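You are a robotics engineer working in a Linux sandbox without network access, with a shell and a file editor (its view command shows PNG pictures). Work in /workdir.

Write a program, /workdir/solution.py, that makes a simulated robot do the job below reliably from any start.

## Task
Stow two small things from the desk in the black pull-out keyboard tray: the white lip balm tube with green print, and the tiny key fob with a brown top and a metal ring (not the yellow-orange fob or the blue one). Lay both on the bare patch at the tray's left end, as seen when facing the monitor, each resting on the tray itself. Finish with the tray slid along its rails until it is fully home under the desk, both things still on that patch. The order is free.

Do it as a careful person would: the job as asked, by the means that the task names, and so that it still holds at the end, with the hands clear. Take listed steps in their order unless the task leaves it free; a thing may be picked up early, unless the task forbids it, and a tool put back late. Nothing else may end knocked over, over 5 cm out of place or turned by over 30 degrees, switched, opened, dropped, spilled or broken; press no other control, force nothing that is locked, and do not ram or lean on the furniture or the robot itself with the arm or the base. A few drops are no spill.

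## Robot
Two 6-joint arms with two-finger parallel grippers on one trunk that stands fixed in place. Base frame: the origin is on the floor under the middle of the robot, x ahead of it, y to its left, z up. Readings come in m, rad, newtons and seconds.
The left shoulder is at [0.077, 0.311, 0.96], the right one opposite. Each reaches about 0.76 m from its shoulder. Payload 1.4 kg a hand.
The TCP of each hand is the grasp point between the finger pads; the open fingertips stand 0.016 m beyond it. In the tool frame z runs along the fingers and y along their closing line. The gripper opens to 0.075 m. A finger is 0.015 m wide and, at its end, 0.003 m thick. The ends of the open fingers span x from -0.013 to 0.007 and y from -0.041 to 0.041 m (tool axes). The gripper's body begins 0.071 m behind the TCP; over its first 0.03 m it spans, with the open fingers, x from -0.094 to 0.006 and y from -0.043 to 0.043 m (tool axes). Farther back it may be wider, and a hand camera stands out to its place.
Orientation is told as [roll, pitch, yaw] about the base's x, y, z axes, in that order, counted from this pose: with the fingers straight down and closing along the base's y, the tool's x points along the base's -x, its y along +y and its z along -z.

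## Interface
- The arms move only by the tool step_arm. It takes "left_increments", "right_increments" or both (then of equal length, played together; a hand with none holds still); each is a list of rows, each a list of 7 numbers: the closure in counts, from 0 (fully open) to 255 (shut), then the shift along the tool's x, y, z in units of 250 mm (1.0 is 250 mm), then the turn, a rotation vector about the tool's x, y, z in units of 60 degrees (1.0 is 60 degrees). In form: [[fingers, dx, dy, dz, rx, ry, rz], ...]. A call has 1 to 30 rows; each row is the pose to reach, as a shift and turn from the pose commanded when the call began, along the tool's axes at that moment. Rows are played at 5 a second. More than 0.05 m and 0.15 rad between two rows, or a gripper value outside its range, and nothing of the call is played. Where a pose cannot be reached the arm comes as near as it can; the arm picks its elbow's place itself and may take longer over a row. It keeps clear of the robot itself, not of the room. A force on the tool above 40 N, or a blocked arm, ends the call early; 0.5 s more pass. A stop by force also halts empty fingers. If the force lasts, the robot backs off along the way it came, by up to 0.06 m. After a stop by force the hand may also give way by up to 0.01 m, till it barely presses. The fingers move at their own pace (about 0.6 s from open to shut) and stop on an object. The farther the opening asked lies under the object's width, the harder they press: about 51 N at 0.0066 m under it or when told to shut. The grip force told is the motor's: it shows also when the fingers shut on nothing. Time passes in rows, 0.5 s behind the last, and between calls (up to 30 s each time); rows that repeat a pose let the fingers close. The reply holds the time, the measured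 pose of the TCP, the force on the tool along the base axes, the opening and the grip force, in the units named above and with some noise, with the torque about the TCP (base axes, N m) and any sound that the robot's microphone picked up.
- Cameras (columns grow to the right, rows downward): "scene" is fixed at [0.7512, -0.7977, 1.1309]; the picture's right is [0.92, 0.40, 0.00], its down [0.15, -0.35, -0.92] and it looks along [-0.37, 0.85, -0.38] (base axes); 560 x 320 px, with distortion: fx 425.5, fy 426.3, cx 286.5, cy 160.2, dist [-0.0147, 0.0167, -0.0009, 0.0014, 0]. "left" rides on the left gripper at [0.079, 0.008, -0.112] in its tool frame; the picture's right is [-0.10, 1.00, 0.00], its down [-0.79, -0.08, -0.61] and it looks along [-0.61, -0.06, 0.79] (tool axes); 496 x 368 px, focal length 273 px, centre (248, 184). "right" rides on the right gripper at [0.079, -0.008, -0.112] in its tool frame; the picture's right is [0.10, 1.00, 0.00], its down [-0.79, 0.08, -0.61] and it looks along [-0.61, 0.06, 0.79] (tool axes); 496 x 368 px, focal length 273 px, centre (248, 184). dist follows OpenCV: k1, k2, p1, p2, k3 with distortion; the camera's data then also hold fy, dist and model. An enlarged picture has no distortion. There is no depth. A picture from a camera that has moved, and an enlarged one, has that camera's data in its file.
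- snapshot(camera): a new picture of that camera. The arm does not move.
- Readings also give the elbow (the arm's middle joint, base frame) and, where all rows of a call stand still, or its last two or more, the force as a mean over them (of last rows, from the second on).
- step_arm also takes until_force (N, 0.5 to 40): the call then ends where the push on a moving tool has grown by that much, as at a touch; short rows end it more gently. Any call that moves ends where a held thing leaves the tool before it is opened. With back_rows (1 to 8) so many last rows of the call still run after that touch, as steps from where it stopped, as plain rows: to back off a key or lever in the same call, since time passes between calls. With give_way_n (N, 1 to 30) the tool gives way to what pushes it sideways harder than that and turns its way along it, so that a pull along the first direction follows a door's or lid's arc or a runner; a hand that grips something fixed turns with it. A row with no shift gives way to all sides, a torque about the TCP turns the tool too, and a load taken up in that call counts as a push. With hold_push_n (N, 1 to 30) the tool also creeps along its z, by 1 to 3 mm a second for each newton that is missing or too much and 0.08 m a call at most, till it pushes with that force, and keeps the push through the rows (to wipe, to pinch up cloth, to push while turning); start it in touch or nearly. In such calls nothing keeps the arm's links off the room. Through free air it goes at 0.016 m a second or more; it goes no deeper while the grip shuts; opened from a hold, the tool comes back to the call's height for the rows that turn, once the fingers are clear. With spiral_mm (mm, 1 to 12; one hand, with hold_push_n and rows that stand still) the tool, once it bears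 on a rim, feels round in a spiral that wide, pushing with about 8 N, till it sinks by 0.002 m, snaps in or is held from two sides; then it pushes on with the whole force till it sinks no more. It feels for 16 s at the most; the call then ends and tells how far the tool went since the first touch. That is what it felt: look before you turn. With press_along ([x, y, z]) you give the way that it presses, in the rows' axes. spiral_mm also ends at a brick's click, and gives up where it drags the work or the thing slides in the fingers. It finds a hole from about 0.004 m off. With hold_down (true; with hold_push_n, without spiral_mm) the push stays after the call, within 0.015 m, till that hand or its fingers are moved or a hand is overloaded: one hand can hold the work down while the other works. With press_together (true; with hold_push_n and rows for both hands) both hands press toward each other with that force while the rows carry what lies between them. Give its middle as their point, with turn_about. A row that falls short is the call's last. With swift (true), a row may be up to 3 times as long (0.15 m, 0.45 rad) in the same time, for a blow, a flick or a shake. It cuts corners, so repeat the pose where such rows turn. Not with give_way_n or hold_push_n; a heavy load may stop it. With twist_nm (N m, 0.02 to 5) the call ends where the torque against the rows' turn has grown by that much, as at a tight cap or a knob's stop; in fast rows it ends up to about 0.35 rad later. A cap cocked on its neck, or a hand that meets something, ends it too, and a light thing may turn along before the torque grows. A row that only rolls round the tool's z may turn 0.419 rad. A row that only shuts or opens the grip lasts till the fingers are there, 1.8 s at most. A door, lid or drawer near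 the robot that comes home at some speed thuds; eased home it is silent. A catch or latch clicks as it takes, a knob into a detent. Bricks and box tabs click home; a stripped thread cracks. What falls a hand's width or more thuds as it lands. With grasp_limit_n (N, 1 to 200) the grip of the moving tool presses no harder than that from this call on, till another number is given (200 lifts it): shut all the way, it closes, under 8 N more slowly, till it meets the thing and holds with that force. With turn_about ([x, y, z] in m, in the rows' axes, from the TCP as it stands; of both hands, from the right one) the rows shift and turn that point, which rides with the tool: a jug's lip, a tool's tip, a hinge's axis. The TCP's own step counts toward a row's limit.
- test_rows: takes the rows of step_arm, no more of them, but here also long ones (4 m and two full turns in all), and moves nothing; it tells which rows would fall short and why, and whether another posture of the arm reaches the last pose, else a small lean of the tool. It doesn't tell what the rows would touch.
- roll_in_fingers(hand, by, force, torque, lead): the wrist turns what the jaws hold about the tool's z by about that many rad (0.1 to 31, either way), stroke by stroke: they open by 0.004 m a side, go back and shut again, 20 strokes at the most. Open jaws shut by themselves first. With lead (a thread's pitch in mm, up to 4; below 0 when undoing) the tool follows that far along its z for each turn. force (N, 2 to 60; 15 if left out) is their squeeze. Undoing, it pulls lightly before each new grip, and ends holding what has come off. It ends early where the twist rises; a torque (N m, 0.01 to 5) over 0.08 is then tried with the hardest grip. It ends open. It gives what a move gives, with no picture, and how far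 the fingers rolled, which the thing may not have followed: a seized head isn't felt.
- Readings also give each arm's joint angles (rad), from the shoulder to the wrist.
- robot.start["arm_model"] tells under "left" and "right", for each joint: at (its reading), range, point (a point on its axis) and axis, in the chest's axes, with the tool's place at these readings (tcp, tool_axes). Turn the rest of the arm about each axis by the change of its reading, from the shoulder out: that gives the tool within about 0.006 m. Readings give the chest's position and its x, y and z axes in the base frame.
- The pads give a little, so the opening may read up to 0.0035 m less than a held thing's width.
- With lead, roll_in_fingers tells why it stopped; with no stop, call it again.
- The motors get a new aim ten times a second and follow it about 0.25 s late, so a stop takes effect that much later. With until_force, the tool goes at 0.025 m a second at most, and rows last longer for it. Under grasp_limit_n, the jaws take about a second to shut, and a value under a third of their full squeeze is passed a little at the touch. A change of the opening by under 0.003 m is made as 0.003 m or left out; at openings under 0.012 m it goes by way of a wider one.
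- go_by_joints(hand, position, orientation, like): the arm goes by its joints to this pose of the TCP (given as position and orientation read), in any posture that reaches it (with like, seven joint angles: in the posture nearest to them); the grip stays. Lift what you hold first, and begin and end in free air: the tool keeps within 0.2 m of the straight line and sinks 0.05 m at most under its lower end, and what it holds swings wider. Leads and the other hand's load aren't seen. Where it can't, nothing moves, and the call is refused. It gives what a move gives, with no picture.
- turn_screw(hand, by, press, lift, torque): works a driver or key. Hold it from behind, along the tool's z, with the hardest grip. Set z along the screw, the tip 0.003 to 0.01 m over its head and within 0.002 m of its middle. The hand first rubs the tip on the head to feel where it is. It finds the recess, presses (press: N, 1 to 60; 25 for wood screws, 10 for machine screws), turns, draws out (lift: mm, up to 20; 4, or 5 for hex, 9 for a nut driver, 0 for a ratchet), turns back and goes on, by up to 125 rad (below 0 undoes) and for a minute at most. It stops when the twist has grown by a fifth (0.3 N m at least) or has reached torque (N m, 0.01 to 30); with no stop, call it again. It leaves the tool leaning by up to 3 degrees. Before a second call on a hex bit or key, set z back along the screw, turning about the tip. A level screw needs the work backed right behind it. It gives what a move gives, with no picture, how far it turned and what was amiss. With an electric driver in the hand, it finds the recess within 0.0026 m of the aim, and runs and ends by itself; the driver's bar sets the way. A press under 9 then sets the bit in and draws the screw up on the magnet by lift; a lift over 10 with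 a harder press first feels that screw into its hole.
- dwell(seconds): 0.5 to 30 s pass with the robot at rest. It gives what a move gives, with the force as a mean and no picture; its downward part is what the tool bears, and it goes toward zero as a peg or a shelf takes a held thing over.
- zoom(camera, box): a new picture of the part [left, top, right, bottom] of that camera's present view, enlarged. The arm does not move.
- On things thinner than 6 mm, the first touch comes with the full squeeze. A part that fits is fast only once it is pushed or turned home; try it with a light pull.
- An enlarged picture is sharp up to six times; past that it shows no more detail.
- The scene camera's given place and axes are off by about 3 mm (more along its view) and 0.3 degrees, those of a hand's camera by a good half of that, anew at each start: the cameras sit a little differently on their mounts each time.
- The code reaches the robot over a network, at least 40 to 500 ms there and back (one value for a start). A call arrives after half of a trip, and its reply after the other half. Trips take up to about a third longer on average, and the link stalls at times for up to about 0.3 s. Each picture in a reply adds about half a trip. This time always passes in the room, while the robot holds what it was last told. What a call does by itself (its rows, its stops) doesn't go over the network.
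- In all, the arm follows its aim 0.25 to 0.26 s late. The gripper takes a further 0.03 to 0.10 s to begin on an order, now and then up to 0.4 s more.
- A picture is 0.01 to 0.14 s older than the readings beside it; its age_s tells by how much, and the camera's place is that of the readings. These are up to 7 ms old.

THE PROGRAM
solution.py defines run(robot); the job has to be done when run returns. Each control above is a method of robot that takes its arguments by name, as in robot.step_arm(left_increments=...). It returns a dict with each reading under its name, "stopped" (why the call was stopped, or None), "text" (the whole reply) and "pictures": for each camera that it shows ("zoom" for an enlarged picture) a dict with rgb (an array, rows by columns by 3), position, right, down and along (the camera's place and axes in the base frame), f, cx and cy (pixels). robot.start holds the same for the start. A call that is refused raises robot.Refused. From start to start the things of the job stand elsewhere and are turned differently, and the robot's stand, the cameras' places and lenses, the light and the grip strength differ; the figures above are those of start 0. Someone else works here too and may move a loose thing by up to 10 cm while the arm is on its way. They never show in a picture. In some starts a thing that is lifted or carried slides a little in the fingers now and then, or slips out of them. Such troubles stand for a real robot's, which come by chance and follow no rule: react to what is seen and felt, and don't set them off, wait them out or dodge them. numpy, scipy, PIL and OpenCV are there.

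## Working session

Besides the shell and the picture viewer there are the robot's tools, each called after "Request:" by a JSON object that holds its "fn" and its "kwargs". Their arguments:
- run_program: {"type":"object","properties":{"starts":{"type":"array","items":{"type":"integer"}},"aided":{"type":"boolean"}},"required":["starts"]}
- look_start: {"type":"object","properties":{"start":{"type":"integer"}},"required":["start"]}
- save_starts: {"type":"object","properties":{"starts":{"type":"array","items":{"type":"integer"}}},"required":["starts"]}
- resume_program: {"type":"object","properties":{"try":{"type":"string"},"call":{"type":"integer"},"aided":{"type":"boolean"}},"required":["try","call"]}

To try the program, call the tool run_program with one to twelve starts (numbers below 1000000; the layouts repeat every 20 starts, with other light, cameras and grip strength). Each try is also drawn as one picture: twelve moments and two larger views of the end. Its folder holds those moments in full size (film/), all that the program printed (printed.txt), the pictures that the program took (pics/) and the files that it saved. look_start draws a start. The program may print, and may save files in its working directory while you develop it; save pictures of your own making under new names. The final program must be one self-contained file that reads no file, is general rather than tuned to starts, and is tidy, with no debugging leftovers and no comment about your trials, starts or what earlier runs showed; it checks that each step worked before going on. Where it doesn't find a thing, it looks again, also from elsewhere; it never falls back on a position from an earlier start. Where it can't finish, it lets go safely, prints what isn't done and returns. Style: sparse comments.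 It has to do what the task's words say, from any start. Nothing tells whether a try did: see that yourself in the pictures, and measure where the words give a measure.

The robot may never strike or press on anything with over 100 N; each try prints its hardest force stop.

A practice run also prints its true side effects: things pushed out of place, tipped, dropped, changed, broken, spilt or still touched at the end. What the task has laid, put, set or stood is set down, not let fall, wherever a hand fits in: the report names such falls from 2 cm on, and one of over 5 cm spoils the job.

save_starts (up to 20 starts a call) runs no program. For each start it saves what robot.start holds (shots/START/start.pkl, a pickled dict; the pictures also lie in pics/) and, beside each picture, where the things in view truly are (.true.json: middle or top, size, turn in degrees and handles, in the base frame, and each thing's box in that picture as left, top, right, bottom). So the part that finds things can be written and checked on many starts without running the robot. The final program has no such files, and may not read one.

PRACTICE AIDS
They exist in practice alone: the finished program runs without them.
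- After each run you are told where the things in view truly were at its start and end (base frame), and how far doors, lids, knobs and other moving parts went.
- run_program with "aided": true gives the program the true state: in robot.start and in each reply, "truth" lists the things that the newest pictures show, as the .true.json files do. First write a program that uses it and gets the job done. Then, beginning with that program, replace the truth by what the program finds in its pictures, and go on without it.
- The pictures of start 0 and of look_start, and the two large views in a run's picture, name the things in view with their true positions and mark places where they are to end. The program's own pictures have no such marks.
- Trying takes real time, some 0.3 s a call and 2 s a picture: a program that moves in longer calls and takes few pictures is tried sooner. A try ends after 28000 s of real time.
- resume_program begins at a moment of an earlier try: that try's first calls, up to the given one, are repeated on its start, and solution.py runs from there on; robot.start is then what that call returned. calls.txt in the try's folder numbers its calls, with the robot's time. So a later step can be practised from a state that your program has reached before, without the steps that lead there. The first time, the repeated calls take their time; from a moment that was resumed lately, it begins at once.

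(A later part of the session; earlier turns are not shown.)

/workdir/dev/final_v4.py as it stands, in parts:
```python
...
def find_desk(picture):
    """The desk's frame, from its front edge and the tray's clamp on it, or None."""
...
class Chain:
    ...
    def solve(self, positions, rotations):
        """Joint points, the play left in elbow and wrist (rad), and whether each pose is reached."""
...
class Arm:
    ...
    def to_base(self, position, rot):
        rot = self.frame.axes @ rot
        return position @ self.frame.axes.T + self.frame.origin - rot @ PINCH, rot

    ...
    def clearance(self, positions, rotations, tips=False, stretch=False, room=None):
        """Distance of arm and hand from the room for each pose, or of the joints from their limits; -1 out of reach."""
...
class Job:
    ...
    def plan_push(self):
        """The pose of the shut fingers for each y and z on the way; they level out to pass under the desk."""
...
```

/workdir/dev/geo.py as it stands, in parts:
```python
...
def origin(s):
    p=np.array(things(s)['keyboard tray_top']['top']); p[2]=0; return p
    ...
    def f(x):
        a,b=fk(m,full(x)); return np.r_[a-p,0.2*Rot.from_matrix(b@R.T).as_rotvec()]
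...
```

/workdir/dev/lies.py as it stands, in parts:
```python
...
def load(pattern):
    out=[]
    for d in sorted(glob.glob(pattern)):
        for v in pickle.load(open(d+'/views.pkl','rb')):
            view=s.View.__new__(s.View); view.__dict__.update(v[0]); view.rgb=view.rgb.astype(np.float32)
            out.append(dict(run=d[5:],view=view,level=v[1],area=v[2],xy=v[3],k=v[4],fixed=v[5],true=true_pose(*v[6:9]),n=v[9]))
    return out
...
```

```bash
cd /workdir; cat > solution.py <<'E'
import numpy as np
np.set_printoptions(precision=4, suppress=True, linewidth=200)
def show(tag, r):
    print(tag, np.array(r["right_joint angles"]), np.array(r["right_position"]), np.array(r["right_orientation"]), np.array(r["right_force"]), np.array(r["right_moment"]), r.get("stopped"))
def run(robot):
    print(robot.start["text"])
    show("start", robot.start)
    for k in range(3):
        r = robot.step_arm(right_increments=[[255, 0, 0, 0, 0, 0, 0]] * 2); show("still", r)
    for name in ("scene", "left", "right"):
        robot.snapshot(camera=name)
E
python3 - <<'E'
import pickle,glob,numpy as np,re
np.set_printoptions(precision=3,suppress=True,linewidth=200)
rows=[]
for p in sorted(glob.glob('runs/*/log.pkl')):
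    if int(p.split('/')[1][:3])<17: continue
    try: L=pickle.load(open(p,'rb'))
    except Exception as e: continue
    J=np.array([r['right_joint angles'] for n,kw,r,f in L if 'right_joint angles' in r and r['right_position'][2]<0.62])
    M=np.array([r['right_moment'] for n,kw,r,f in L if 'right_joint angles' in r and r['right_position'][2]<0.62])
    if len(J)==0: continue
    i=J[:,4].argmin()
    rows.append((J[i,4],p.split('/')[1],J[i],M[i]))
for r in sorted(rows,key=lambda r:r[0])[:40]: print(r[1],r[2],r[3])
E
```

```text
035_start1015 [ 0.295  1.735  0.     1.557 -1.504  1.112 -0.103] [ 0.   -0.02 -0.04]
019_start102 [ 0.058  1.923  0.     1.175 -1.477  0.775 -0.033] [ 0.06 -0.06  0.2 ]
020_start111 [ 0.466  1.698  0.     1.585 -1.477  1.264 -0.082] [ 0.01 -0.01 -0.02]
018_start12 [ 0.026  1.763  0.     1.536 -1.473  0.84  -0.164] [ 0.   -0.03 -0.09]
019_start106 [ 0.255  1.925  0.     1.22  -1.468  1.038 -0.038] [ 0.02  0.06 -0.05]
036_start2016 [ 0.059  1.489  0.     2.269 -1.466  1.016 -0.443] [-0.02  0.08 -0.01]
023_start515 [ 0.187  1.74   0.     1.51  -1.461  0.962 -0.119] [-0.03 -0.08  0.02]
017_start4 [ 0.059  1.965  0.     1.131 -1.459  0.81  -0.038] [ 0.09 -0.09  0.15]
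017_start5 [ 0.044  1.662  0.     1.815 -1.445  0.89  -0.293] [ 0.01 -0.01 -0.02]
019_start104 [ 0.007  1.915  0.     1.232 -1.445  0.799 -0.075] [ 0.    0.06 -0.06]
028_start1015 [ 0.291  1.696  0.     1.588 -1.445  1.107 -0.119] [-0.04 -0.03  0.  ]
019_start105 [ 0.021  1.662  0.     1.826 -1.443  0.862 -0.309] [ 0.   -0.01 -0.04]
020_start112 [-0.005  1.822  0.     1.429 -1.438  0.806 -0.148] [ 0.03  0.11 -0.05]
020_start116 [ 0.379  1.766  0.     1.445 -1.431  1.173 -0.089] [-0.04  0.03 -0.05]
019_start108 [ 0.028  1.794  0.     1.443 -1.428  0.843 -0.138] [-0.01  0.06  0.06]
023_start513 [ 0.014  1.627  0.     1.841 -1.426  0.855 -0.314] [ 0.02  0.07 -0.09]
036_start2002 [ 0.089  1.768  0.     1.435 -1.424  0.822 -0.108] [0.07 0.05 0.11]
028_start22 [-0.007  1.82   0.     1.379 -1.422  0.782 -0.129] [ 0.    0.11 -0.05]
020_start119 [ 0.002  1.777  0.     1.459 -1.421  0.819 -0.157] [ 0.03 -0.01 -0.05]
035_start829 [ 0.424  1.623  0.     1.81  -1.419  1.23  -0.154] [-0.1  -0.02 -0.01]
036_start2012 [ 0.082  1.799  0.     1.347 -1.419  0.812 -0.094] [ 0.07  0.08 -0.1 ]
019_start100 [ 0.079  1.709  0.     1.585 -1.412  0.848 -0.178] [ 0.14 -0.13  0.06]
030_start829 [ 0.154  1.731  0.     1.571 -1.408  0.981 -0.155] [0.04 0.11 0.06]
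019_start103 [ 0.103  1.475  0.     2.217 -1.405  1.016 -0.433] [-0.01  0.   -0.02]
019_start109 [ 0.223  1.515  0.     2.227 -1.403  1.127 -0.382] [-0.24  1.05 -0.08]
020_start117 [ 0.145  1.801  0.     1.34  -1.403  0.873 -0.091] [ 0.06 -0.01  0.18]
039_start3009 [ 0.253  1.525  0.     2.236 -1.403  1.152 -0.351] [-0.24  0.86 -0.05]
018_start1 [ 0.262  1.428  0.     2.267 -1.401  1.176 -0.337] [-0.03  0.1  -0.01]
020_start113 [ 0.024  1.583  0.     1.913 -1.401  0.876 -0.346] [ 0.04 -0.03  0.  ]
023_start516 [ 0.119  1.463  0.     2.227 -1.401  1.037 -0.419] [-0.04  0.08 -0.04]
035_start2022 [-0.017  1.857  0.     1.312 -1.401  0.77  -0.124] [-0.01  0.09 -0.08]
020_start118 [ 0.065  1.731  0.     1.511 -1.398  0.817 -0.152] [0.13 0.01 0.2 ]
019_start101 [ 0.11   1.45   0.     2.236 -1.396  1.028 -0.421] [ 0.02  0.07 -0.04]
023_start511 [ 0.372  1.384  0.     2.34  -1.396  1.251 -0.297] [0.   0.05 0.02]
036_start829 [ 0.251  1.489  0.     2.278 -1.396  1.196 -0.36 ] [0.01 0.1  0.01]
023_start514 [-0.045  1.609  0.     1.845 -1.395  0.817 -0.34 ] [ 0.03 -0.01 -0.02]
019_start107 [ 0.229  1.48   0.     2.222 -1.389  1.148 -0.356] [ 0.    0.07 -0.02]
020_start115 [ 0.185  1.801  0.     1.389 -1.386  0.981 -0.115] [-0.01  0.17 -0.05]
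028_start1017 [ 0.038  1.724  0.     1.506 -1.377  0.789 -0.168] [ 0.14 -0.04  0.16]
036_start2005 [ 0.026  1.616  0.     1.845 -1.367  0.894 -0.34 ] [ 0.   -0.01 -0.05]
```

Request:
{"fn": "resume_program", "kwargs": {"try": "038_start3009", "call": 141}}

```text
start 3009: the program ran to its end; ended at 168 s after 6 calls; force stops 0; side effects: none; picture: runs/040_start3009/film.png
truly, at the start (base frame, m): lip balm middle [0.432, 0.205, 0.715], turned -45.0 degrees; keyboard tray top [0.451, -0.013, 0.568], turned -45.0 degrees; brown key fob middle [0.391, 0.272, 0.712], turned -61.0 degrees; keyboard tray middle [0.678, -0.178, 0.558], slid to 0.24 (shut 0.0, open 0.24); brown key fob's button middle [0.406, 0.267, 0.72], slid to -0.0 (shut 0.0, open 0.004); lip balm cap middle [0.413, 0.186, 0.715], turned -45.0 degrees; white remote's on button middle [0.573, 0.283, 0.723], slid to -0.0 (shut 0.0, open 0.001); white remote's cooler button middle [0.588, 0.269, 0.723], slid to -0.0 (shut 0.0, open 0.001); white remote's warmer button middle [0.593, 0.286, 0.723], slid to -0.0 (shut 0.0, open 0.001); microphone boom middle [0.506, 0.563, 1.003], turned to -0.0 degrees (shut 0.0, open 35.0); white remote control middle [0.624, 0.267, 0.715], turned 72.0 degrees; left clamp knob middle [0.477, 0.127, 0.637], turned to 0.0 degrees (shut 0.0, open 90.0); microphone stand middle [0.501, 0.562, 0.834], turned -45.0 degrees; left ctrl key middle [0.461, -0.111, 0.593], slid to -0.0 (shut 0.0, open 0.004); left shift key middle [0.482, -0.104, 0.594], slid to -0.0 (shut 0.0, open 0.004); system key middle [0.478, -0.128, 0.593], slid to -0.0 (shut 0.0, open 0.004)
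truly, at the end (base frame, m): lip balm middle [0.415, -0.013, 0.576], turned -45.0 degrees; keyboard tray top [0.451, -0.012, 0.568], turned -45.0 degrees; brown key fob middle [0.428, -0.043, 0.573], turned -145.0 degrees; keyboard tray middle [0.678, -0.178, 0.558], slid to 0.24 (shut 0.0, open 0.24); left ctrl key middle [0.461, -0.111, 0.593], slid to -0.0 (shut 0.0, open 0.004); brown key fob's button middle [0.424, -0.058, 0.581], slid to -0.0 (shut 0.0, open 0.004); system key middle [0.478, -0.128, 0.593], slid to -0.0 (shut 0.0, open 0.004); lip balm cap middle [0.396, -0.032, 0.576], turned -45.0 degrees; left shift key middle [0.482, -0.104, 0.594], slid to -0.0 (shut 0.0, open 0.004); left Alt key middle [0.495, -0.145, 0.593], slid to -0.0 (shut 0.0, open 0.004); Z key middle [0.503, -0.126, 0.594], slid to -0.0 (shut 0.0, open 0.004); caps lock key middle [0.492, -0.088, 0.595], slid to -0.0 (shut 0.0, open 0.004); X key middle [0.517, -0.14, 0.594], slid to -0.0 (shut 0.0, open 0.004); A key middle [0.51, -0.106, 0.595], slid to -0.0 (shut 0.0, open 0.004); S key middle [0.524, -0.12, 0.595], slid to -0.0 (shut 0.0, open 0.004); Tab key middle [0.504, -0.073, 0.597], slid to -0.0 (shut 0.0, open 0.004)
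truly, parts that move: keyboard tray slides from 0 (shut) to 240 (open) mm: 240 at the start, 240 to 240 on the way, 240 at the end; brown key fob's button slides from 0 (shut) to 4 (open) mm: -0 at the start, -0 to -0 on the way, -0 at the end; white remote's on button slides from 0 (shut) to 1 (open) mm: -0 at the start, -0 to -0 on the way, -0 at the end; white remote's cooler button slides from 0 (shut) to 1 (open) mm: -0 at the start, -0 to -0 on the way, -0 at the end; white remote's warmer button slides from 0 (shut) to 1 (open) mm: -0 at the start, -0 to -0 on the way, -0 at the end; microphone boom turns from 0 (shut) to 35 (open) degrees: -0 at the start, -0 to -0 on the way, -0 at the end; left clamp knob turns from 0 (shut) to 90 (open) degrees: 0 at the start, 0 to 0 on the way, 0 at the end; left ctrl key slides from 0 (shut) to 4 (open) mm: -0 at the start, -0 to -0 on the way, -0 at the end
clock: 164.9
left_position: [0.3279, 0.0698, 0.807]
left_orientation: [-0.005, -0.421, -0.794]
left_force: [1.9, -1.6, -0.5]
left_moment: [-0.04, -0.03, -0.03]
left_gripper_width: 0.0322
left_finger_force: 0.1
left_joint angles: [0.7, 0.328, 0.0, 2.197, 0.195, 1.527, -0.087]
left_elbow: [0.14, 0.2318, 1.21]
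right_position: [0.3603, -0.1666, 0.5439]
right_orientation: [0.043, -0.864, 0.758]
right_force: [2.1, 0.8, 1.1]
right_moment: [-0.24, 0.86, -0.05]
right_gripper_width: 0.0
right_finger_force: 9.4
right_joint angles: [0.253, 1.525, 0.0, 2.236, -1.403, 1.152, -0.351]
right_elbow: [0.335, -0.2292, 0.9718]
right hand out of reach, approached as far as the arm can: row 2 (row 2: joint 4 at its end (1 is at the shoulder); short by 0.006 m and 0.035 rad)
right joints allow a turn about the tool's z of: [2.443, 0.0]
chest position: [-0.0001, -0.0, 0.9601]
chest axes: [[1.0, 0.0, 0.0], [0.0, 1.0, 0.0], [0.0, 0.0, 1.0]]
start [ 0.253  1.525  0.     2.236 -1.403  1.152 -0.351] [ 0.3603 -0.1666  0.5439] [ 0.043 -0.864  0.758] [2.1 0.8 1.1] [-0.24  0.86 -0.05] None
still [ 0.253  1.525  0.     2.236 -1.403  1.152 -0.351] [ 0.3604 -0.1666  0.5439] [ 0.043 -0.864  0.758] [3.4 0.4 1.9] [-0.21  0.82  0.  ] None
still [ 0.253  1.525  0.     2.236 -1.403  1.152 -0.351] [ 0.3604 -0.1667  0.5439] [ 0.043 -0.864  0.758] [ 3.6 -0.4  1.6] [-0.25  0.87  0.01] None
still [ 0.253  1.525  0.     2.236 -1.403  1.152 -0.351] [ 0.3604 -0.1667  0.5439] [ 0.043 -0.864  0.758] [4.1 0.6 0.5] [-0.22  0.89 -0.05] None
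```

```bash
cd /workdir; cp solution.py dev/probe.py; cp dev/final_v4.py solution.py; ls runs/040*/pics
```

```text
172_scene.json
172_scene.png
173_left.json
173_left.png
174_right.json
174_right.png
```

```bash
cd /workdir; cat > solution.py <<'E'
import numpy as np
from scipy.spatial.transform import Rotation as R
np.set_printoptions(precision=3, suppress=True, linewidth=200)
FD=np.diag([-1.,1,-1])
def show(tag, r):
    print(tag, np.array(r["right_joint angles"]), np.array(r["right_position"])*1000, np.array(r["right_orientation"]), np.array(r["right_force"]), np.array(r["right_moment"]), r.get("stopped"), [l for l in r["text"].split("\n") if "reach" in l])
def run(robot):
    r=robot.start; show("start", r)
    rot=R.from_euler("xyz", r["right_orientation"]).as_matrix()@FD
    def go(tag,d,t=(0,0,0)):
        row=[255,*(np.array(d)@rot/0.25),*(np.array(t)@rot/(np.pi/3))]
        r=robot.step_arm(right_increments=[row]*2); show(tag,r)
    for k in range(4): go("up",(0,0,0.004))
    for k in range(4): go("down",(0,0,-0.004))
    for k in range(4): go("-x",(-0.004,0,0))
    for k in range(4): go("+x",(0.004,0,0))
    for k in range(4): go("steeper",(0,0,0),(-0.02,0.02,0))
    for k in range(4): go("flatter",(0,0,0),(0.02,-0.02,0))
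    for k in range(3): go("flatter",(0,0,0),(0.02,-0.02,0))
    robot.snapshot(camera="scene"); robot.snapshot(camera="left")
E
```

```text
(no output)
```

Request:
{"fn": "resume_program", "kwargs": {"try": "038_start3009", "call": 139}}

```text
start 3009: the program ran to its end; ended at 189 s after 29 calls; force stops 0; side effects: none; picture: runs/041_start3009/film.png
truly, at the start (base frame, m): lip balm middle [0.432, 0.205, 0.715], turned -45.0 degrees; keyboard tray top [0.451, -0.013, 0.568], turned -45.0 degrees; brown key fob middle [0.391, 0.272, 0.712], turned -61.0 degrees; keyboard tray middle [0.678, -0.178, 0.558], slid to 0.24 (shut 0.0, open 0.24); brown key fob's button middle [0.406, 0.267, 0.72], slid to -0.0 (shut 0.0, open 0.004); lip balm cap middle [0.413, 0.186, 0.715], turned -45.0 degrees; white remote's on button middle [0.573, 0.283, 0.723], slid to -0.0 (shut 0.0, open 0.001); white remote's cooler button middle [0.588, 0.269, 0.723], slid to -0.0 (shut 0.0, open 0.001); white remote's warmer button middle [0.593, 0.286, 0.723], slid to -0.0 (shut 0.0, open 0.001); microphone boom middle [0.506, 0.563, 1.003], turned to -0.0 degrees (shut 0.0, open 35.0); white remote control middle [0.624, 0.267, 0.715], turned 72.0 degrees; left clamp knob middle [0.477, 0.127, 0.637], turned to 0.0 degrees (shut 0.0, open 90.0); microphone stand middle [0.501, 0.562, 0.834], turned -45.0 degrees; left ctrl key middle [0.461, -0.111, 0.593], slid to -0.0 (shut 0.0, open 0.004); left shift key middle [0.482, -0.104, 0.594], slid to -0.0 (shut 0.0, open 0.004); system key middle [0.478, -0.128, 0.593], slid to -0.0 (shut 0.0, open 0.004)
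truly, at the end (base frame, m): lip balm middle [0.415, -0.013, 0.576], turned -45.0 degrees; keyboard tray top [0.451, -0.012, 0.568], turned -45.0 degrees; brown key fob middle [0.428, -0.043, 0.573], turned -145.0 degrees; keyboard tray middle [0.678, -0.178, 0.558], slid to 0.24 (shut 0.0, open 0.24); left ctrl key middle [0.461, -0.111, 0.593], slid to -0.0 (shut 0.0, open 0.004); brown key fob's button middle [0.424, -0.058, 0.581], slid to -0.0 (shut 0.0, open 0.004); system key middle [0.478, -0.128, 0.593], slid to -0.0 (shut 0.0, open 0.004); lip balm cap middle [0.396, -0.032, 0.576], turned -45.0 degrees; left shift key middle [0.482, -0.104, 0.594], slid to -0.0 (shut 0.0, open 0.004); left Alt key middle [0.495, -0.145, 0.593], slid to -0.0 (shut 0.0, open 0.004); Z key middle [0.503, -0.126, 0.594], slid to -0.0 (shut 0.0, open 0.004); caps lock key middle [0.492, -0.088, 0.595], slid to -0.0 (shut 0.0, open 0.004); X key middle [0.517, -0.14, 0.594], slid to -0.0 (shut 0.0, open 0.004); A key middle [0.51, -0.106, 0.595], slid to -0.0 (shut 0.0, open 0.004); S key middle [0.524, -0.12, 0.595], slid to -0.0 (shut 0.0, open 0.004); Tab key middle [0.504, -0.073, 0.597], slid to -0.0 (shut 0.0, open 0.004)
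truly, parts that move: keyboard tray slides from 0 (shut) to 240 (open) mm: 240 at the start, 240 to 240 on the way, 240 at the end; brown key fob's button slides from 0 (shut) to 4 (open) mm: -0 at the start, -0 to -0 on the way, -0 at the end; white remote's on button slides from 0 (shut) to 1 (open) mm: -0 at the start, -0 to -0 on the way, -0 at the end; white remote's cooler button slides from 0 (shut) to 1 (open) mm: -0 at the start, -0 to -0 on the way, -0 at the end; white remote's warmer button slides from 0 (shut) to 1 (open) mm: -0 at the start, -0 to -0 on the way, -0 at the end; microphone boom turns from 0 (shut) to 35 (open) degrees: -0 at the start, -0 to -0 on the way, -0 at the end; left clamp knob turns from 0 (shut) to 90 (open) degrees: 0 at the start, 0 to 0 on the way, 0 at the end; left ctrl key slides from 0 (shut) to 4 (open) mm: -0 at the start, -0 to -0 on the way, -0 at the end
 1.539  0.     2.265 -1.4    1.164 -0.342] [ 342.2 -169.4  538.1] [ 0.073 -0.821  0.733] [ 5.3 -2.1  0.1] [-0.22  0.78  0.05] None []
-x [ 0.272  1.545  0.     2.276 -1.4    1.171 -0.337] [ 334.2 -169.9  536.3] [ 0.084 -0.803  0.724] [ 5.8 -1.1  1.4] [-0.23  0.84  0.05] None []
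+x [ 0.274  1.545  0.     2.276 -1.4    1.173 -0.335] [ 334.3 -169.8  536.1] [ 0.084 -0.803  0.724] [ 3.2 -0.9  0.8] [-0.25  0.79  0.09] None []
+x [ 0.271  1.546  0.     2.262 -1.4    1.173 -0.335] [ 339.5 -169.5  535.9] [ 0.077 -0.813  0.726] [ 0.9 -0.3 -0.6] [-0.17  0.64  0.  ] None []
+x [ 0.271  1.545  0.     2.255 -1.4    1.173 -0.335] [ 343.9 -168.4  536.8] [ 0.07  -0.822  0.731] [ 1.   0.4 -1.7] [-0.15  0.52 -0.06] None []
+x [ 0.267  1.536  0.     2.243 -1.4    1.171 -0.335] [ 351.9 -167.   539.3] [ 0.059 -0.839  0.737] [ 0.   1.  -1.6] [-0.11  0.43 -0.06] None []
steeper [ 0.271  1.51   0.     2.243 -1.398  1.185 -0.339] [ 363.3 -164.6  546.9] [ 0.024 -0.857  0.761] [-0.8  0.4 -2.5] [-0.01  0.15 -0.03] None []
steeper [ 0.274  1.487  0.     2.243 -1.368  1.194 -0.347] [ 367.5 -164.6  549.7] [ 0.009 -0.85   0.775] [-1.2 -0.7 -3.6] [ 0.09 -0.03 -0.01] None []
steeper [ 0.284  1.464  0.     2.243 -1.33   1.213 -0.349] [ 368.8 -163.9  550.6] [ 0.002 -0.827  0.777] [-0.3 -1.1 -3.3] [ 0.06 -0.04  0.02] None []
steeper [ 0.291  1.44   0.     2.243 -1.272  1.227 -0.354] [ 367.8 -163.8  550.8] [ 0.005 -0.796  0.778] [-0.4 -1.5 -4.3] [ 0.02 -0.01  0.05] None []
flatter [ 0.29   1.44   0.     2.243 -1.306  1.22  -0.354] [ 373.6 -162.   555.3] [-0.01  -0.825  0.791] [1.6 0.5 1.1] [-0.03  0.03  0.01] None []
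flatter [ 0.278  1.464  0.     2.246 -1.349  1.197 -0.353] [ 371.1 -163.   553.9] [ 0.    -0.848  0.785] [-0.3  1.3  1.8] [-0.02  0.05 -0.01] None []
flatter [ 0.269  1.487  0.     2.246 -1.398  1.18  -0.353] [ 370.9 -163.1  554.1] [-0.002 -0.876  0.789] [ 0.4 -0.2  1.6] [-0.01  0.03  0.02] None []
flatter [ 0.264  1.513  0.     2.246 -1.398  1.168 -0.351] [ 360.4 -165.7  546.3] [ 0.031 -0.859  0.768] [2.1 0.5 1.6] [-0.16  0.4  -0.01] None []
flatter [ 0.253  1.534  0.     2.244 -1.4    1.15  -0.344] [ 352.4 -168.1  540.7] [ 0.07  -0.848  0.735] [ 3.4 -0.3  2. ] [-0.21  0.74  0.01] None []
flatter [ 0.243  1.555  0.     2.232 -1.4    1.131 -0.342] [ 350.  -169.1  536.2] [ 0.094 -0.848  0.719] [3.1 0.4 2.9] [-0.23  0.85 -0.03] None []
flatter [ 0.243  1.555  0.     2.232 -1.4    1.131 -0.342] [ 350.  -169.1  536.1] [ 0.094 -0.848  0.719] [ 4.3 -0.1  2.1] [-0.31  0.84 -0.01] None []
```

```bash
cd /workdir; cp solution.py dev/probe.py; cp dev/final_v4.py solution.py; ls runs/041*/pics
```

```text
196_scene.json
196_scene.png
197_left.json
197_left.png
```

```bash
cd /workdir/dev; cat plans.py | head -40; cat lib.py | head -60; cat > /tmp/pp.py <<'E'
import sys,pickle,json,glob,numpy as np,importlib.util
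sys.path[:0]=['/workdir/dev','/workdir']
spec=importlib.util.spec_from_file_location('S',sys.argv[1]); S=importlib.util.module_from_spec(spec); sys.modules['S']=S; spec.loader.exec_module(S)
np.set_printoptions(precision=2,suppress=True,linewidth=200)
class R: pass
for n in range(20):
    r=R(); r.start=pickle.load(open(f'/workdir/shots/{n}/start.pkl','rb'))
    job=S.Job(r); f=S.find_desk(r.start['pictures']['scene']); job.right.frame=job.left.frame=f
    pose=job.plan_push(); arm=job.right
    ys=np.array([S.BEFORE_EDGE,S.TRAY_FRONT-0.025,S.TRAY_FRONT,-0.06,0,0.06,0.122])
    P=[pose(y,S.TRAY_TOP-0.015) for y in ys]; p=np.array([a[0] for a in P]); q=np.array([a[1] for a in P])
    pts,play,ok=arm.chain.solve(*arm.to_base(p,q))
    d=arm.clearance(p+[0,0,.015],q,room=np.vstack([S.DESK,S.CLUTTER]))
    print(n,f.origin[:2],'x',round(p[0,0],2),'pitch',np.degrees(np.arccos(-q[:,2,2])).round(),'play',play,'dist',(d*1000).round())
E
python3 /tmp/pp.py /workdir/dev/final_v4.py
python3 - <<'E'
import pickle,glob,numpy as np
np.set_printoptions(precision=3,suppress=True,linewidth=200)
rows=[]
for p in sorted(glob.glob('/workdir/runs/*/log.pkl')):
    if int(p.split('/')[3][:3])<19: continue
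    try: L=pickle.load(open(p,'rb'))
    except Exception as e: continue
    J=np.array([r['left_joint angles'] for n,kw,r,f in L if 'left_joint angles' in r])
    rows.append((J[:,4].min(),J[:,4].max(),J[:,5].min(),J[:,5].max(),J[:,6].min(),J[:,6].max()))
a=np.array(rows); print(len(a)); print(np.sort(a[:,0])[:10], np.sort(a[:,1])[-5:], np.sort(a[:,2])[:5], np.sort(a[:,3])[-5:],np.sort(a[:,4])[:5], np.sort(a[:,5])[-5:])
E
```

```text
exec(open('/workdir/dev/lib.py').read())
import time
def ang(rot):
    h, p, r = Rotation.from_matrix(rot @ FINGERS_DOWN).as_euler("ZYX", degrees=True)
    return f"({h:.0f},{-p:.0f},{-r:.0f})"
def bend(arm,pose):
    tcp,rot=arm.to_base(pose[0][None],pose[1][None]); return arm.chain.solve(tcp,rot)[1][0]
for n in map(int,sys.argv[1:]) if sys.argv[1:] else range(20):
    j=Job(Fake(n)); f=trueframe(n); j.left.frame=j.right.frame=f
    th={}
    for c in ('scene','left','right'): th.update(geo.things(n,c))
    balm,fob=j.things
    k=th['brown key fob']; a=np.radians(k['yaw']-45)
    c=f.point(k['centre'])-spin(a)@[0.010,-0.011,0]
    sf=Sighting(c[0],c[1],a,DESK_TOP,1); sb=Sighting(-0.168,0.137,np.pi/2,DESK_TOP,1)
    j.seen={fob:sf,balm:sb}
    line=f'{n} base {f.point(j.left.chain.points[0])[:2].round(2)} '
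    for t,s in ((balm,sb),(fob,sf)):
        t0=time.time()
        g=j.plan_grasp(t,s); held=g[1].T@spin(s.angle); t1=time.time()
        p=j.plan_place(t,held,(t.FOOT-[0,0,PINCH_HEIGHT])@held.T); t2=time.time()
        if p is None: line+=' NO PLACE'; continue
        ax=p[1]@held
        j.seen[t]=Sighting(*p[0][:2],np.arctan2(ax[1,0],ax[0,0]),TRAY_TOP,1); j.laid.append(t)
        cl=min(j.left.clearance(p[0]+np.outer([0,.04,.07,.1,.17],UP),np.tile(p[1],(5,1,1))))
        j.left.command=j.left.to_base(np.append(g[0][:2],CARRY_HEIGHT),g[1])
        e=j.left.near((-0.015,DESK_FRONT+0.03,CARRY_HEIGHT+0.012),p[1]); way=j.left.route(e,LOW_OVER_DESK)
        line+=f'| {g[0][:2].round(2)}{ang(g[1])} c{j.left.clearance(g[0][None],g[1][None])[0]:.3f} -> {p[0][:2].round(3)}{ang(p[1])} b{bend(j.left,p):.2f} tilt{np.degrees(np.arccos(ax[2,2])):.0f} yaw{np.degrees(bearing(ax)):.0f} c{cl:.3f} g{gaps(j.seen[t].place(t.FOOT),j.neighbour(t,True)):.3f} m{patch_margin(j.seen[t].place(t.FOOT)):.3f} w{len(way) if way else None} {t2-t0:.1f}s'
    spot=j.right.near((0.025, TRAY_FRONT + 0.02, TRAY_TOP + 0.045), tool(90, 45))
    j.right.room=np.vstack([DESK,CLUTTER])
    pp=j.plan_push()
    e=pp(0.13,TRAY_TOP); far=j.right.clearance((e[0]+[0,.05,.025])[None],e[1][None])[0]
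    print(line,'| feel',spot and ang(spot[1]),'push',pp(-0.15,TRAY_TOP)[0][0].round(2),ang(pp(-0.15,TRAY_TOP)[1]),ang(e[1]),f'b{bend(j.right,e):.2f} far{far:.3f}')
import sys; sys.path.insert(0,'/workdir/dev')
import glob
for _f in sorted(glob.glob('/workdir/dev/p[0-4]_*.py')): exec(compile(open(_f).read(),_f,'exec'))
import geo
np.set_printoptions(precision=4,suppress=True,linewidth=160)
class Fake:
    class Refused(Exception): pass
    def __init__(s,n): s.start=geo.load(n)
def trueframe(n):
    O=geo.origin(n); return BASE.shifted(O[0],O[1],-np.pi/4)
0 [ 0.48 -0.11] x 0.06 pitch [60. 60. 60. 66. 73. 79. 84.] play [0.28 0.26 0.27 0.17 0.13 0.15 0.21] dist [ 71.  85. 100. 122. 116.  69.  22.]
1 [ 0.49 -0.03] x 0.02 pitch [52. 52. 52. 60. 68. 75. 81.] play [0.09 0.17 0.25 0.22 0.21 0.24 0.14] dist [ 50.  67.  85. 108.  98.  54.  17.]
2 [ 0.38 -0.09] x 0.2 pitch [64. 64. 64. 69. 75. 80. 84.] play [0.75 0.62 0.53 0.3  0.17 0.14 0.24] dist [ 82.  91. 102. 122. 120.  71.  22.]
3 [ 0.5  -0.05] x 0.02 pitch [52. 52. 52. 60. 68. 75. 81.] play [0.15 0.22 0.29 0.24 0.22 0.25 0.15] dist [ 58.  75.  93. 115.  98.  54.  17.]
4 [ 0.42 -0.12] x 0.14 pitch [60. 60. 60. 66. 73. 79. 84.] play [0.71 0.61 0.54 0.32 0.18 0.13 0.22] dist [ 80.  91. 103. 120. 116.  69.  22.]
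5 [ 0.49 -0.1 ] x 0.04 pitch [56. 56. 56. 63. 71. 79. 84.] play [0.25 0.26 0.29 0.19 0.14 0.14 0.22] dist [ 66.  81.  97. 119. 110.  68.  22.]
6 [ 0.46 -0.08] x 0.1 pitch [60. 60. 60. 66. 73. 79. 84.] play [0.25 0.24 0.25 0.16 0.13 0.15 0.2 ] dist [ 71.  85. 100. 123. 116.  69.  22.]
7 [ 0.49 -0.05] x 0.02 pitch [52. 52. 52. 60. 68. 75. 81.] play [0.16 0.23 0.3  0.25 0.23 0.26 0.13] dist [ 60.  76.  94. 115.  98.  54.  17.]
8 [ 0.41 -0.11] x 0.16 pitch [64. 64. 64. 69. 75. 80. 84.] play [0.67 0.56 0.48 0.27 0.16 0.14 0.26] dist [ 82.  92. 103. 123. 120.  71.  22.]
9 [ 0.46 -0.  ] x 0.06 pitch [52. 52. 52. 60. 68. 75. 81.] play [0.1  0.17 0.25 0.22 0.21 0.24 0.15] dist [ 50.  67.  85. 108. 107.  62.  17.]
10 [ 0.41 -0.05] x 0.16 pitch [60. 60. 60. 66. 73. 79. 84.] play [0.35 0.33 0.32 0.2  0.15 0.16 0.22] dist [ 77.  90. 104. 125. 116.  69.  22.]
11 [ 0.46 -0.02] x 0.04 pitch [48. 48. 48. 57. 67. 77. 84.] play [0.16 0.24 0.32 0.22 0.16 0.15 0.2 ] dist [ 44.  61.  79. 100. 106.  65.  22.]
12 [ 0.38 -0.07] x 0.2 pitch [60. 60. 60. 66. 73. 79. 84.] play [0.57 0.49 0.44 0.25 0.14 0.11 0.22] dist [ 73.  85.  98. 118. 116.  69.  22.]
13 [ 0.45 -0.08] x 0.12 pitch [64. 64. 64. 69. 75. 80. 84.] play [0.28 0.25 0.24 0.15 0.12 0.17 0.17] dist [ 78.  90. 103. 127. 120.  71.  22.]
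14 [ 0.48 -0.11] x 0.08 pitch [64. 64. 64. 69. 75. 80. 84.] play [0.28 0.25 0.24 0.15 0.13 0.18 0.15] dist [ 80.  92. 105. 129. 120.  71.  22.]
15 [ 0.46 -0.09] x 0.1 pitch [64. 64. 64. 69. 75. 80. 84.] play [0.28 0.24 0.23 0.14 0.12 0.16 0.18] dist [ 77.  89. 102. 126. 120.  71.  22.]
16 [ 0.49 -0.06] x 0.02 pitch [52. 52. 52. 60. 69. 78. 84.] play [0.15 0.21 0.27 0.19 0.15 0.16 0.17] dist [ 54.  71.  88. 110.  99.  55.  22.]
17 [ 0.49 -0.12] x 0.06 pitch [60. 60. 60. 66. 73. 79. 84.] play [0.31 0.29 0.29 0.19 0.14 0.16 0.2 ] dist [ 75.  89. 103. 125. 116.  69.  22.]
18 [ 0.45 -0.09] x 0.1 pitch [60. 60. 60. 66. 73. 79. 84.] play [0.33 0.3  0.29 0.18 0.12 0.13 0.26] dist [ 71.  84.  99. 121. 116.  69.  22.]
19 [ 0.42 -0.12] x 0.16 pitch [64. 64. 64. 69. 75. 80. 84.] play [0.79 0.66 0.57 0.34 0.2  0.17 0.27] dist [ 88.  97. 108. 127. 120.  71.  22.]
41
[-0.262 -0.26  -0.257 -0.25  -0.236 -0.225 -0.206 -0.201 -0.131 -0.119] [1.436 1.443 1.45  1.454 1.48 ] [1.143 1.148 1.176 1.185 1.227] [2.049 2.056 2.061 2.173 2.175] [-1.471 -1.372 -1.358 -1.255 -1.234] [1.936 1.963 1.988 1.991 1.991]
```

```bash
cd /workdir; python3 - <<'E'
import pickle,numpy as np
np.set_printoptions(precision=3,suppress=True,linewidth=200)
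for run in ['036_start2016','019_start101','035_start1015']:
    L=pickle.load(open(f'runs/{run}/log.pkl','rb'))
    print(run)
    rows=[(i,r) for i,(n,kw,r,f) in enumerate(L) if 'right_joint angles' in r and r['right_position'][2]<0.62 and r['right_joint angles'][4]<-1.33]
    for i,r in rows[:22]: print(i,np.array(r['right_joint angles']),np.array(r['right_position']),np.array(r['right_force']),np.array(r['right_moment']),'REACH' if 'out of reach' in r['text'] else '')
E
python3 - <<'E'
import pickle,glob,numpy as np
np.set_printoptions(precision=3,suppress=True,linewidth=200)
for p in sorted(glob.glob('/workdir/runs/*/log.pkl')):
    if int(p.split('/')[3][:3])<17: continue
    try: L=pickle.load(open(p,'rb'))
    except Exception as e: continue
    rs=[r for n,kw,r,f in L if 'right_joint angles' in r and r['right_position'][2]<0.62 and r['right_joint angles'][4]<-1.3]
    if not rs: continue
    m=max(rs,key=lambda r:np.linalg.norm(r['right_moment']))
    if np.linalg.norm(m['right_moment'])>0.3: print(p.split('/')[3],np.array(m['right_joint angles']),np.array(m['right_force']),np.array(m['right_moment']))
E
```

```text
036_start2016
197 [ 0.058  1.323  0.     2.409 -1.442  1.016 -0.443] [ 0.389 -0.209  0.61 ] [1.3 0.6 3. ] [-0.06  0.05 -0.04] 
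198 [ 0.059  1.489  0.     2.269 -1.466  1.016 -0.443] [ 0.389 -0.209  0.569] [ 0.6 -0.8  3.7] [-0.02  0.08 -0.01] 
200 [ 0.056  1.489  0.     2.271 -1.466  1.014 -0.443] [ 0.389 -0.21   0.569] [0.3 0.  1.9] [-0.03  0.07 -0.04] 
202 [ 0.063  1.489  0.     2.257 -1.466  1.016 -0.44 ] [ 0.394 -0.207  0.569] [ 0.6 -1.   1.5] [-0.01 -0.06  0.03] 
203 [ 0.079  1.489  0.     2.241 -1.457  1.025 -0.428] [ 0.397 -0.203  0.568] [-0.5 -0.6  1. ] [ 0.   -0.05  0.08] 
204 [ 0.094  1.484  0.     2.231 -1.431  1.037 -0.421] [ 0.397 -0.199  0.566] [-0.7 -0.8 -2.7] [ 0.05 -0.08  0.05] 
205 [ 0.112  1.468  0.     2.225 -1.414  1.049 -0.407] [ 0.402 -0.194  0.569] [-0.6  0.1 -2.7] [-0.01 -0.11  0.07] 
206 [ 0.126  1.468  0.     2.204 -1.405  1.061 -0.396] [ 0.407 -0.189  0.568] [-0.9 -1.1 -0.2] [ 0.02 -0.05  0.07] 
207 [ 0.133  1.468  0.     2.187 -1.388  1.066 -0.391] [ 0.411 -0.187  0.567] [ 0.  -1.3 -1.9] [ 0.   -0.06  0.04] 
208 [ 0.147  1.457  0.     2.182 -1.372  1.077 -0.38 ] [ 0.414 -0.183  0.569] [-0.8 -0.8 -0.8] [ 0.08 -0.05  0.06] 
209 [ 0.161  1.457  0.     2.161 -1.36   1.087 -0.372] [ 0.419 -0.177  0.568] [-1.9 -1.1 -0.9] [ 0.01 -0.08  0.08] 
210 [ 0.169  1.456  0.     2.15  -1.346  1.096 -0.363] [ 0.421 -0.175  0.567] [-2. -2.  0.] [ 0.06 -0.15  0.07] 
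245 [ 0.274  1.553  0.     1.904 -1.356  1.155 -0.222] [ 0.469 -0.124  0.559] [ 0.2  0.7 -6.4] [0.08 0.04 0.04] 
019_start101
119 [ 0.117  1.281  0.     2.37  -1.37   1.033 -0.417] [ 0.4   -0.19   0.614] [1.1 0.1 2.3] [-0.05  0.11 -0.05] 
120 [ 0.11   1.45   0.     2.236 -1.396  1.028 -0.421] [ 0.401 -0.192  0.572] [0.8 0.1 2.7] [ 0.02  0.07 -0.04] 
122 [ 0.11   1.45   0.     2.234 -1.396  1.028 -0.421] [ 0.401 -0.192  0.572] [0.5 0.2 1.9] [-0.05  0.06 -0.05] 
123 [ 0.115  1.45   0.     2.218 -1.395  1.028 -0.419] [ 0.407 -0.189  0.574] [ 0. -1.  2.] [-0.01 -0.11  0.03] 
124 [ 0.133  1.45   0.     2.197 -1.386  1.037 -0.408] [ 0.412 -0.183  0.573] [ 0.8 -0.4  2. ] [ 0.03 -0.06  0.08] 
125 [ 0.143  1.45   0.     2.194 -1.377  1.044 -0.401] [ 0.411 -0.18   0.572] [ 0.1 -1.5  0.7] [-0.01 -0.05  0.08] 
126 [ 0.155  1.449  0.     2.175 -1.353  1.054 -0.393] [ 0.414 -0.176  0.57 ] [-1.1 -1.3 -1.1] [ 0.01 -0.12  0.02] 
127 [ 0.168  1.44   0.     2.168 -1.335  1.063 -0.384] [ 0.416 -0.173  0.571] [-1.8 -0.4 -2.5] [ 0.   -0.11  0.09] 
151 [ 0.312  1.646  0.     1.693 -1.349  1.133 -0.187] [ 0.502 -0.091  0.556] [0.5 1.7 1.4] [-0.03  0.08 -0.05] 
152 [ 0.312  1.588  0.     1.772 -1.347  1.131 -0.187] [ 0.494 -0.093  0.566] [ 1.9  2.2 -5.3] [ 0.01  0.12 -0.03] 
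153 [ 0.312  1.571  0.     1.791 -1.361  1.133 -0.187] [ 0.496 -0.093  0.573] [ 1.4  1.2 -4.9] [ 0.    0.07 -0.01] 
154 [ 0.312  1.573  0.     1.754 -1.346  1.131 -0.187] [ 0.506 -0.089  0.577] [-1.2  0.   2.2] [ 0.03 -0.04 -0.05] 
155 [ 0.328  1.634  0.     1.632 -1.342  1.136 -0.159] [ 0.523 -0.075  0.573] [-1.8 -1.3  5.4] [-0.02 -0.08  0.05] 
156 [ 0.337  1.663  0.     1.581 -1.361  1.141 -0.14 ] [ 0.53  -0.068  0.574] [-8.7 -6.3 10.7] [ 0.01 -0.04 -0.04] 
157 [ 0.34   1.695  0.     1.515 -1.356  1.126 -0.113] [ 0.538 -0.06   0.574] [-16.3 -12.6  15.8] [ 0.06 -0.11  0.  ] 
168 [ 0.288  1.515  0.     1.925 -1.335  1.14  -0.229] [ 0.469 -0.116  0.569] [ 1.2  0.3 -1.9] [ 0.01  0.12 -0.04] 
035_start1015
117 [ 0.     1.405  0.     2.339 -1.347  0.998 -0.529] [ 0.376 -0.229  0.576] [ 0.9 -0.2  2.5] [ 0.    0.11 -0.06] 
119 [ 0.     1.405  0.     2.339 -1.347  0.998 -0.529] [ 0.376 -0.229  0.576] [ 0.6 -0.2  2.7] [-0.04  0.07 -0.05] 
121 [ 0.014  1.412  0.     2.318 -1.347  1.    -0.522] [ 0.381 -0.224  0.575] [ 0.7 -1.   2.8] [ 0.02 -0.01  0.05] 
122 [ 0.028  1.412  0.     2.313 -1.34   1.007 -0.513] [ 0.381 -0.22   0.574] [-1.7 -1.4 -0.7] [-0.01 -0.03  0.04] 
152 [ 0.269  1.669  0.     1.702 -1.415  1.108 -0.18 ] [ 0.504 -0.108  0.557] [-1.7  1.1 -1. ] [ 0.03 -0.03 -0.11] 
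153 [ 0.271  1.607  0.     1.792 -1.419  1.108 -0.18 ] [ 0.495 -0.11   0.569] [ 1.4  0.9 -4.7] [-0.02  0.06 -0.05] 
154 [ 0.271  1.595  0.     1.799 -1.424  1.107 -0.188] [ 0.497 -0.109  0.574] [ 0.2  1.2 -4.2] [-0.01  0.09 -0.04] 
155 [ 0.274  1.595  0.     1.777 -1.417  1.108 -0.182] [ 0.504 -0.105  0.577] [-1.7 -0.6 -0.8] [ 0.   -0.06  0.02] 
156 [ 0.29   1.642  0.     1.662 -1.422  1.11  -0.147] [ 0.524 -0.09   0.579] [-1.1  0.2  3.9] [-0.01 -0.01  0.  ] 
157 [ 0.295  1.735  0.     1.557 -1.504  1.112 -0.103] [ 0.531 -0.084  0.575] [-15.6  -9.3  15.5] [ 0.   -0.02 -0.04] 
158 [ 0.305  1.749  0.     1.491 -1.468  1.107 -0.091] [ 0.541 -0.074  0.575] [-14.  -10.6  12.6] [ 0.07 -0.11  0.17] 
159 [ 0.311  1.749  0.     1.477 -1.452  1.114 -0.091] [ 0.544 -0.071  0.576] [-12.9 -11.6   9.8] [ 0.07 -0.1   0.15] 
160 [ 0.316  1.754  0.     1.445 -1.426  1.114 -0.08 ] [ 0.548 -0.066  0.576] [-13.5 -10.9  12. ] [ 0.09 -0.11  0.12] 
161 [ 0.323  1.775  0.     1.396 -1.415  1.117 -0.068] [ 0.554 -0.061  0.576] [-13.6 -11.2  12.5] [ 0.04 -0.1   0.11] 
162 [ 0.325  1.791  0.     1.372 -1.424  1.119 -0.063] [ 0.556 -0.059  0.575] [-13.4 -10.7  12.2] [0.04 0.   0.1 ] 
163 [ 0.326  1.792  0.     1.365 -1.421  1.121 -0.063] [ 0.557 -0.058  0.575] [-13.9 -10.9  11.1] [ 0.04 -0.09  0.14] 
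164 [ 0.33   1.803  0.     1.34  -1.415  1.122 -0.059] [ 0.559 -0.056  0.575] [-14.1 -11.7  12.4] [ 0.08 -0.07  0.13] 
165 [ 0.332  1.812  0.     1.321 -1.412  1.122 -0.058] [ 0.561 -0.053  0.575] [-13.5 -11.2  12.6] [ 0.07 -0.07  0.13] 
166 [ 0.333  1.827  0.     1.297 -1.415  1.122 -0.054] [ 0.563 -0.052  0.575] [-16.6 -12.3  14.1] [0.02 0.01 0.01] 
167 [ 0.333  1.84   0.     1.285 -1.429  1.122 -0.049] [ 0.563 -0.051  0.575] [-18.1 -13.7  15.6] [-0.04 -0.05 -0.04] 
168 [ 0.333  1.841  0.     1.281 -1.431  1.122 -0.047] [ 0.563 -0.051  0.575] [-21.2 -15.8  15.8] [-0.05  0.03 -0.07] 
169 [ 0.314  1.698  0.     1.599 -1.44   1.131 -0.112] [ 0.522 -0.08   0.569] [-0.1  0.3 -3. ] [-0.04 -0.04  0.02] 
017_start5 [-0.063  1.543  0.     2.059 -1.365  0.867 -0.435] [-10.8  -8.    5.4] [ 0.05 -0.29  0.11]
019_start103 [ 0.178  1.443  0.     2.15  -1.314  1.084 -0.365] [-11.2 -10.5  10.4] [ 0.13 -0.33  0.08]
019_start105 [-0.12   1.543  0.     2.077 -1.353  0.813 -0.476] [-12.7 -11.2   7.2] [ 0.08 -0.31  0.12]
019_start109 [ 0.223  1.515  0.     2.227 -1.403  1.127 -0.382] [4.2 1.4 2.7] [-0.24  1.05 -0.08]
020_start115 [ 0.227  1.902  0.     1.103 -1.302  0.963 -0.054] [-17.4 -12.9  12.3] [ 0.15 -0.22  0.15]
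020_start118 [ 0.147  1.916  0.     1.107 -1.361  0.86  -0.058] [-15.1 -10.9  11.7] [ 0.14 -0.01  0.29]
028_start1017 [ 0.14   1.953  0.     0.997 -1.302  0.834 -0.066] [-15.8 -10.2  14.8] [ 0.12 -0.05  0.32]
028_start717 [ 0.127  1.934  0.     1.042 -1.312  0.829 -0.07 ] [-14.3 -10.   11.1] [ 0.1  -0.12  0.26]
030_start829 [ 0.234  1.88   0.     1.203 -1.319  1.061 -0.051] [-21.7 -11.7  20.5] [-1.17  0.81 -0.35]
035_start2022 [ 0.01   1.89   0.     1.18  -1.353  0.726 -0.077] [-18.5 -11.8  12.3] [ 0.22 -0.18  0.21]
035_start829 [ 0.436  1.637  0.     1.759 -1.4    1.239 -0.138] [-14.1 -12.   15.7] [ 0.07 -0.36  0.  ]
036_start2012 [ 0.307  1.29   0.     2.445 -1.33   1.244 -0.347] [-3.6 -4.3 18.8] [-0.25  0.34 -0.1 ]
039_start3009 [ 0.253  1.525  0.     2.236 -1.403  1.152 -0.351] [2.1 0.8 1.1] [-0.24  0.86 -0.05]
```

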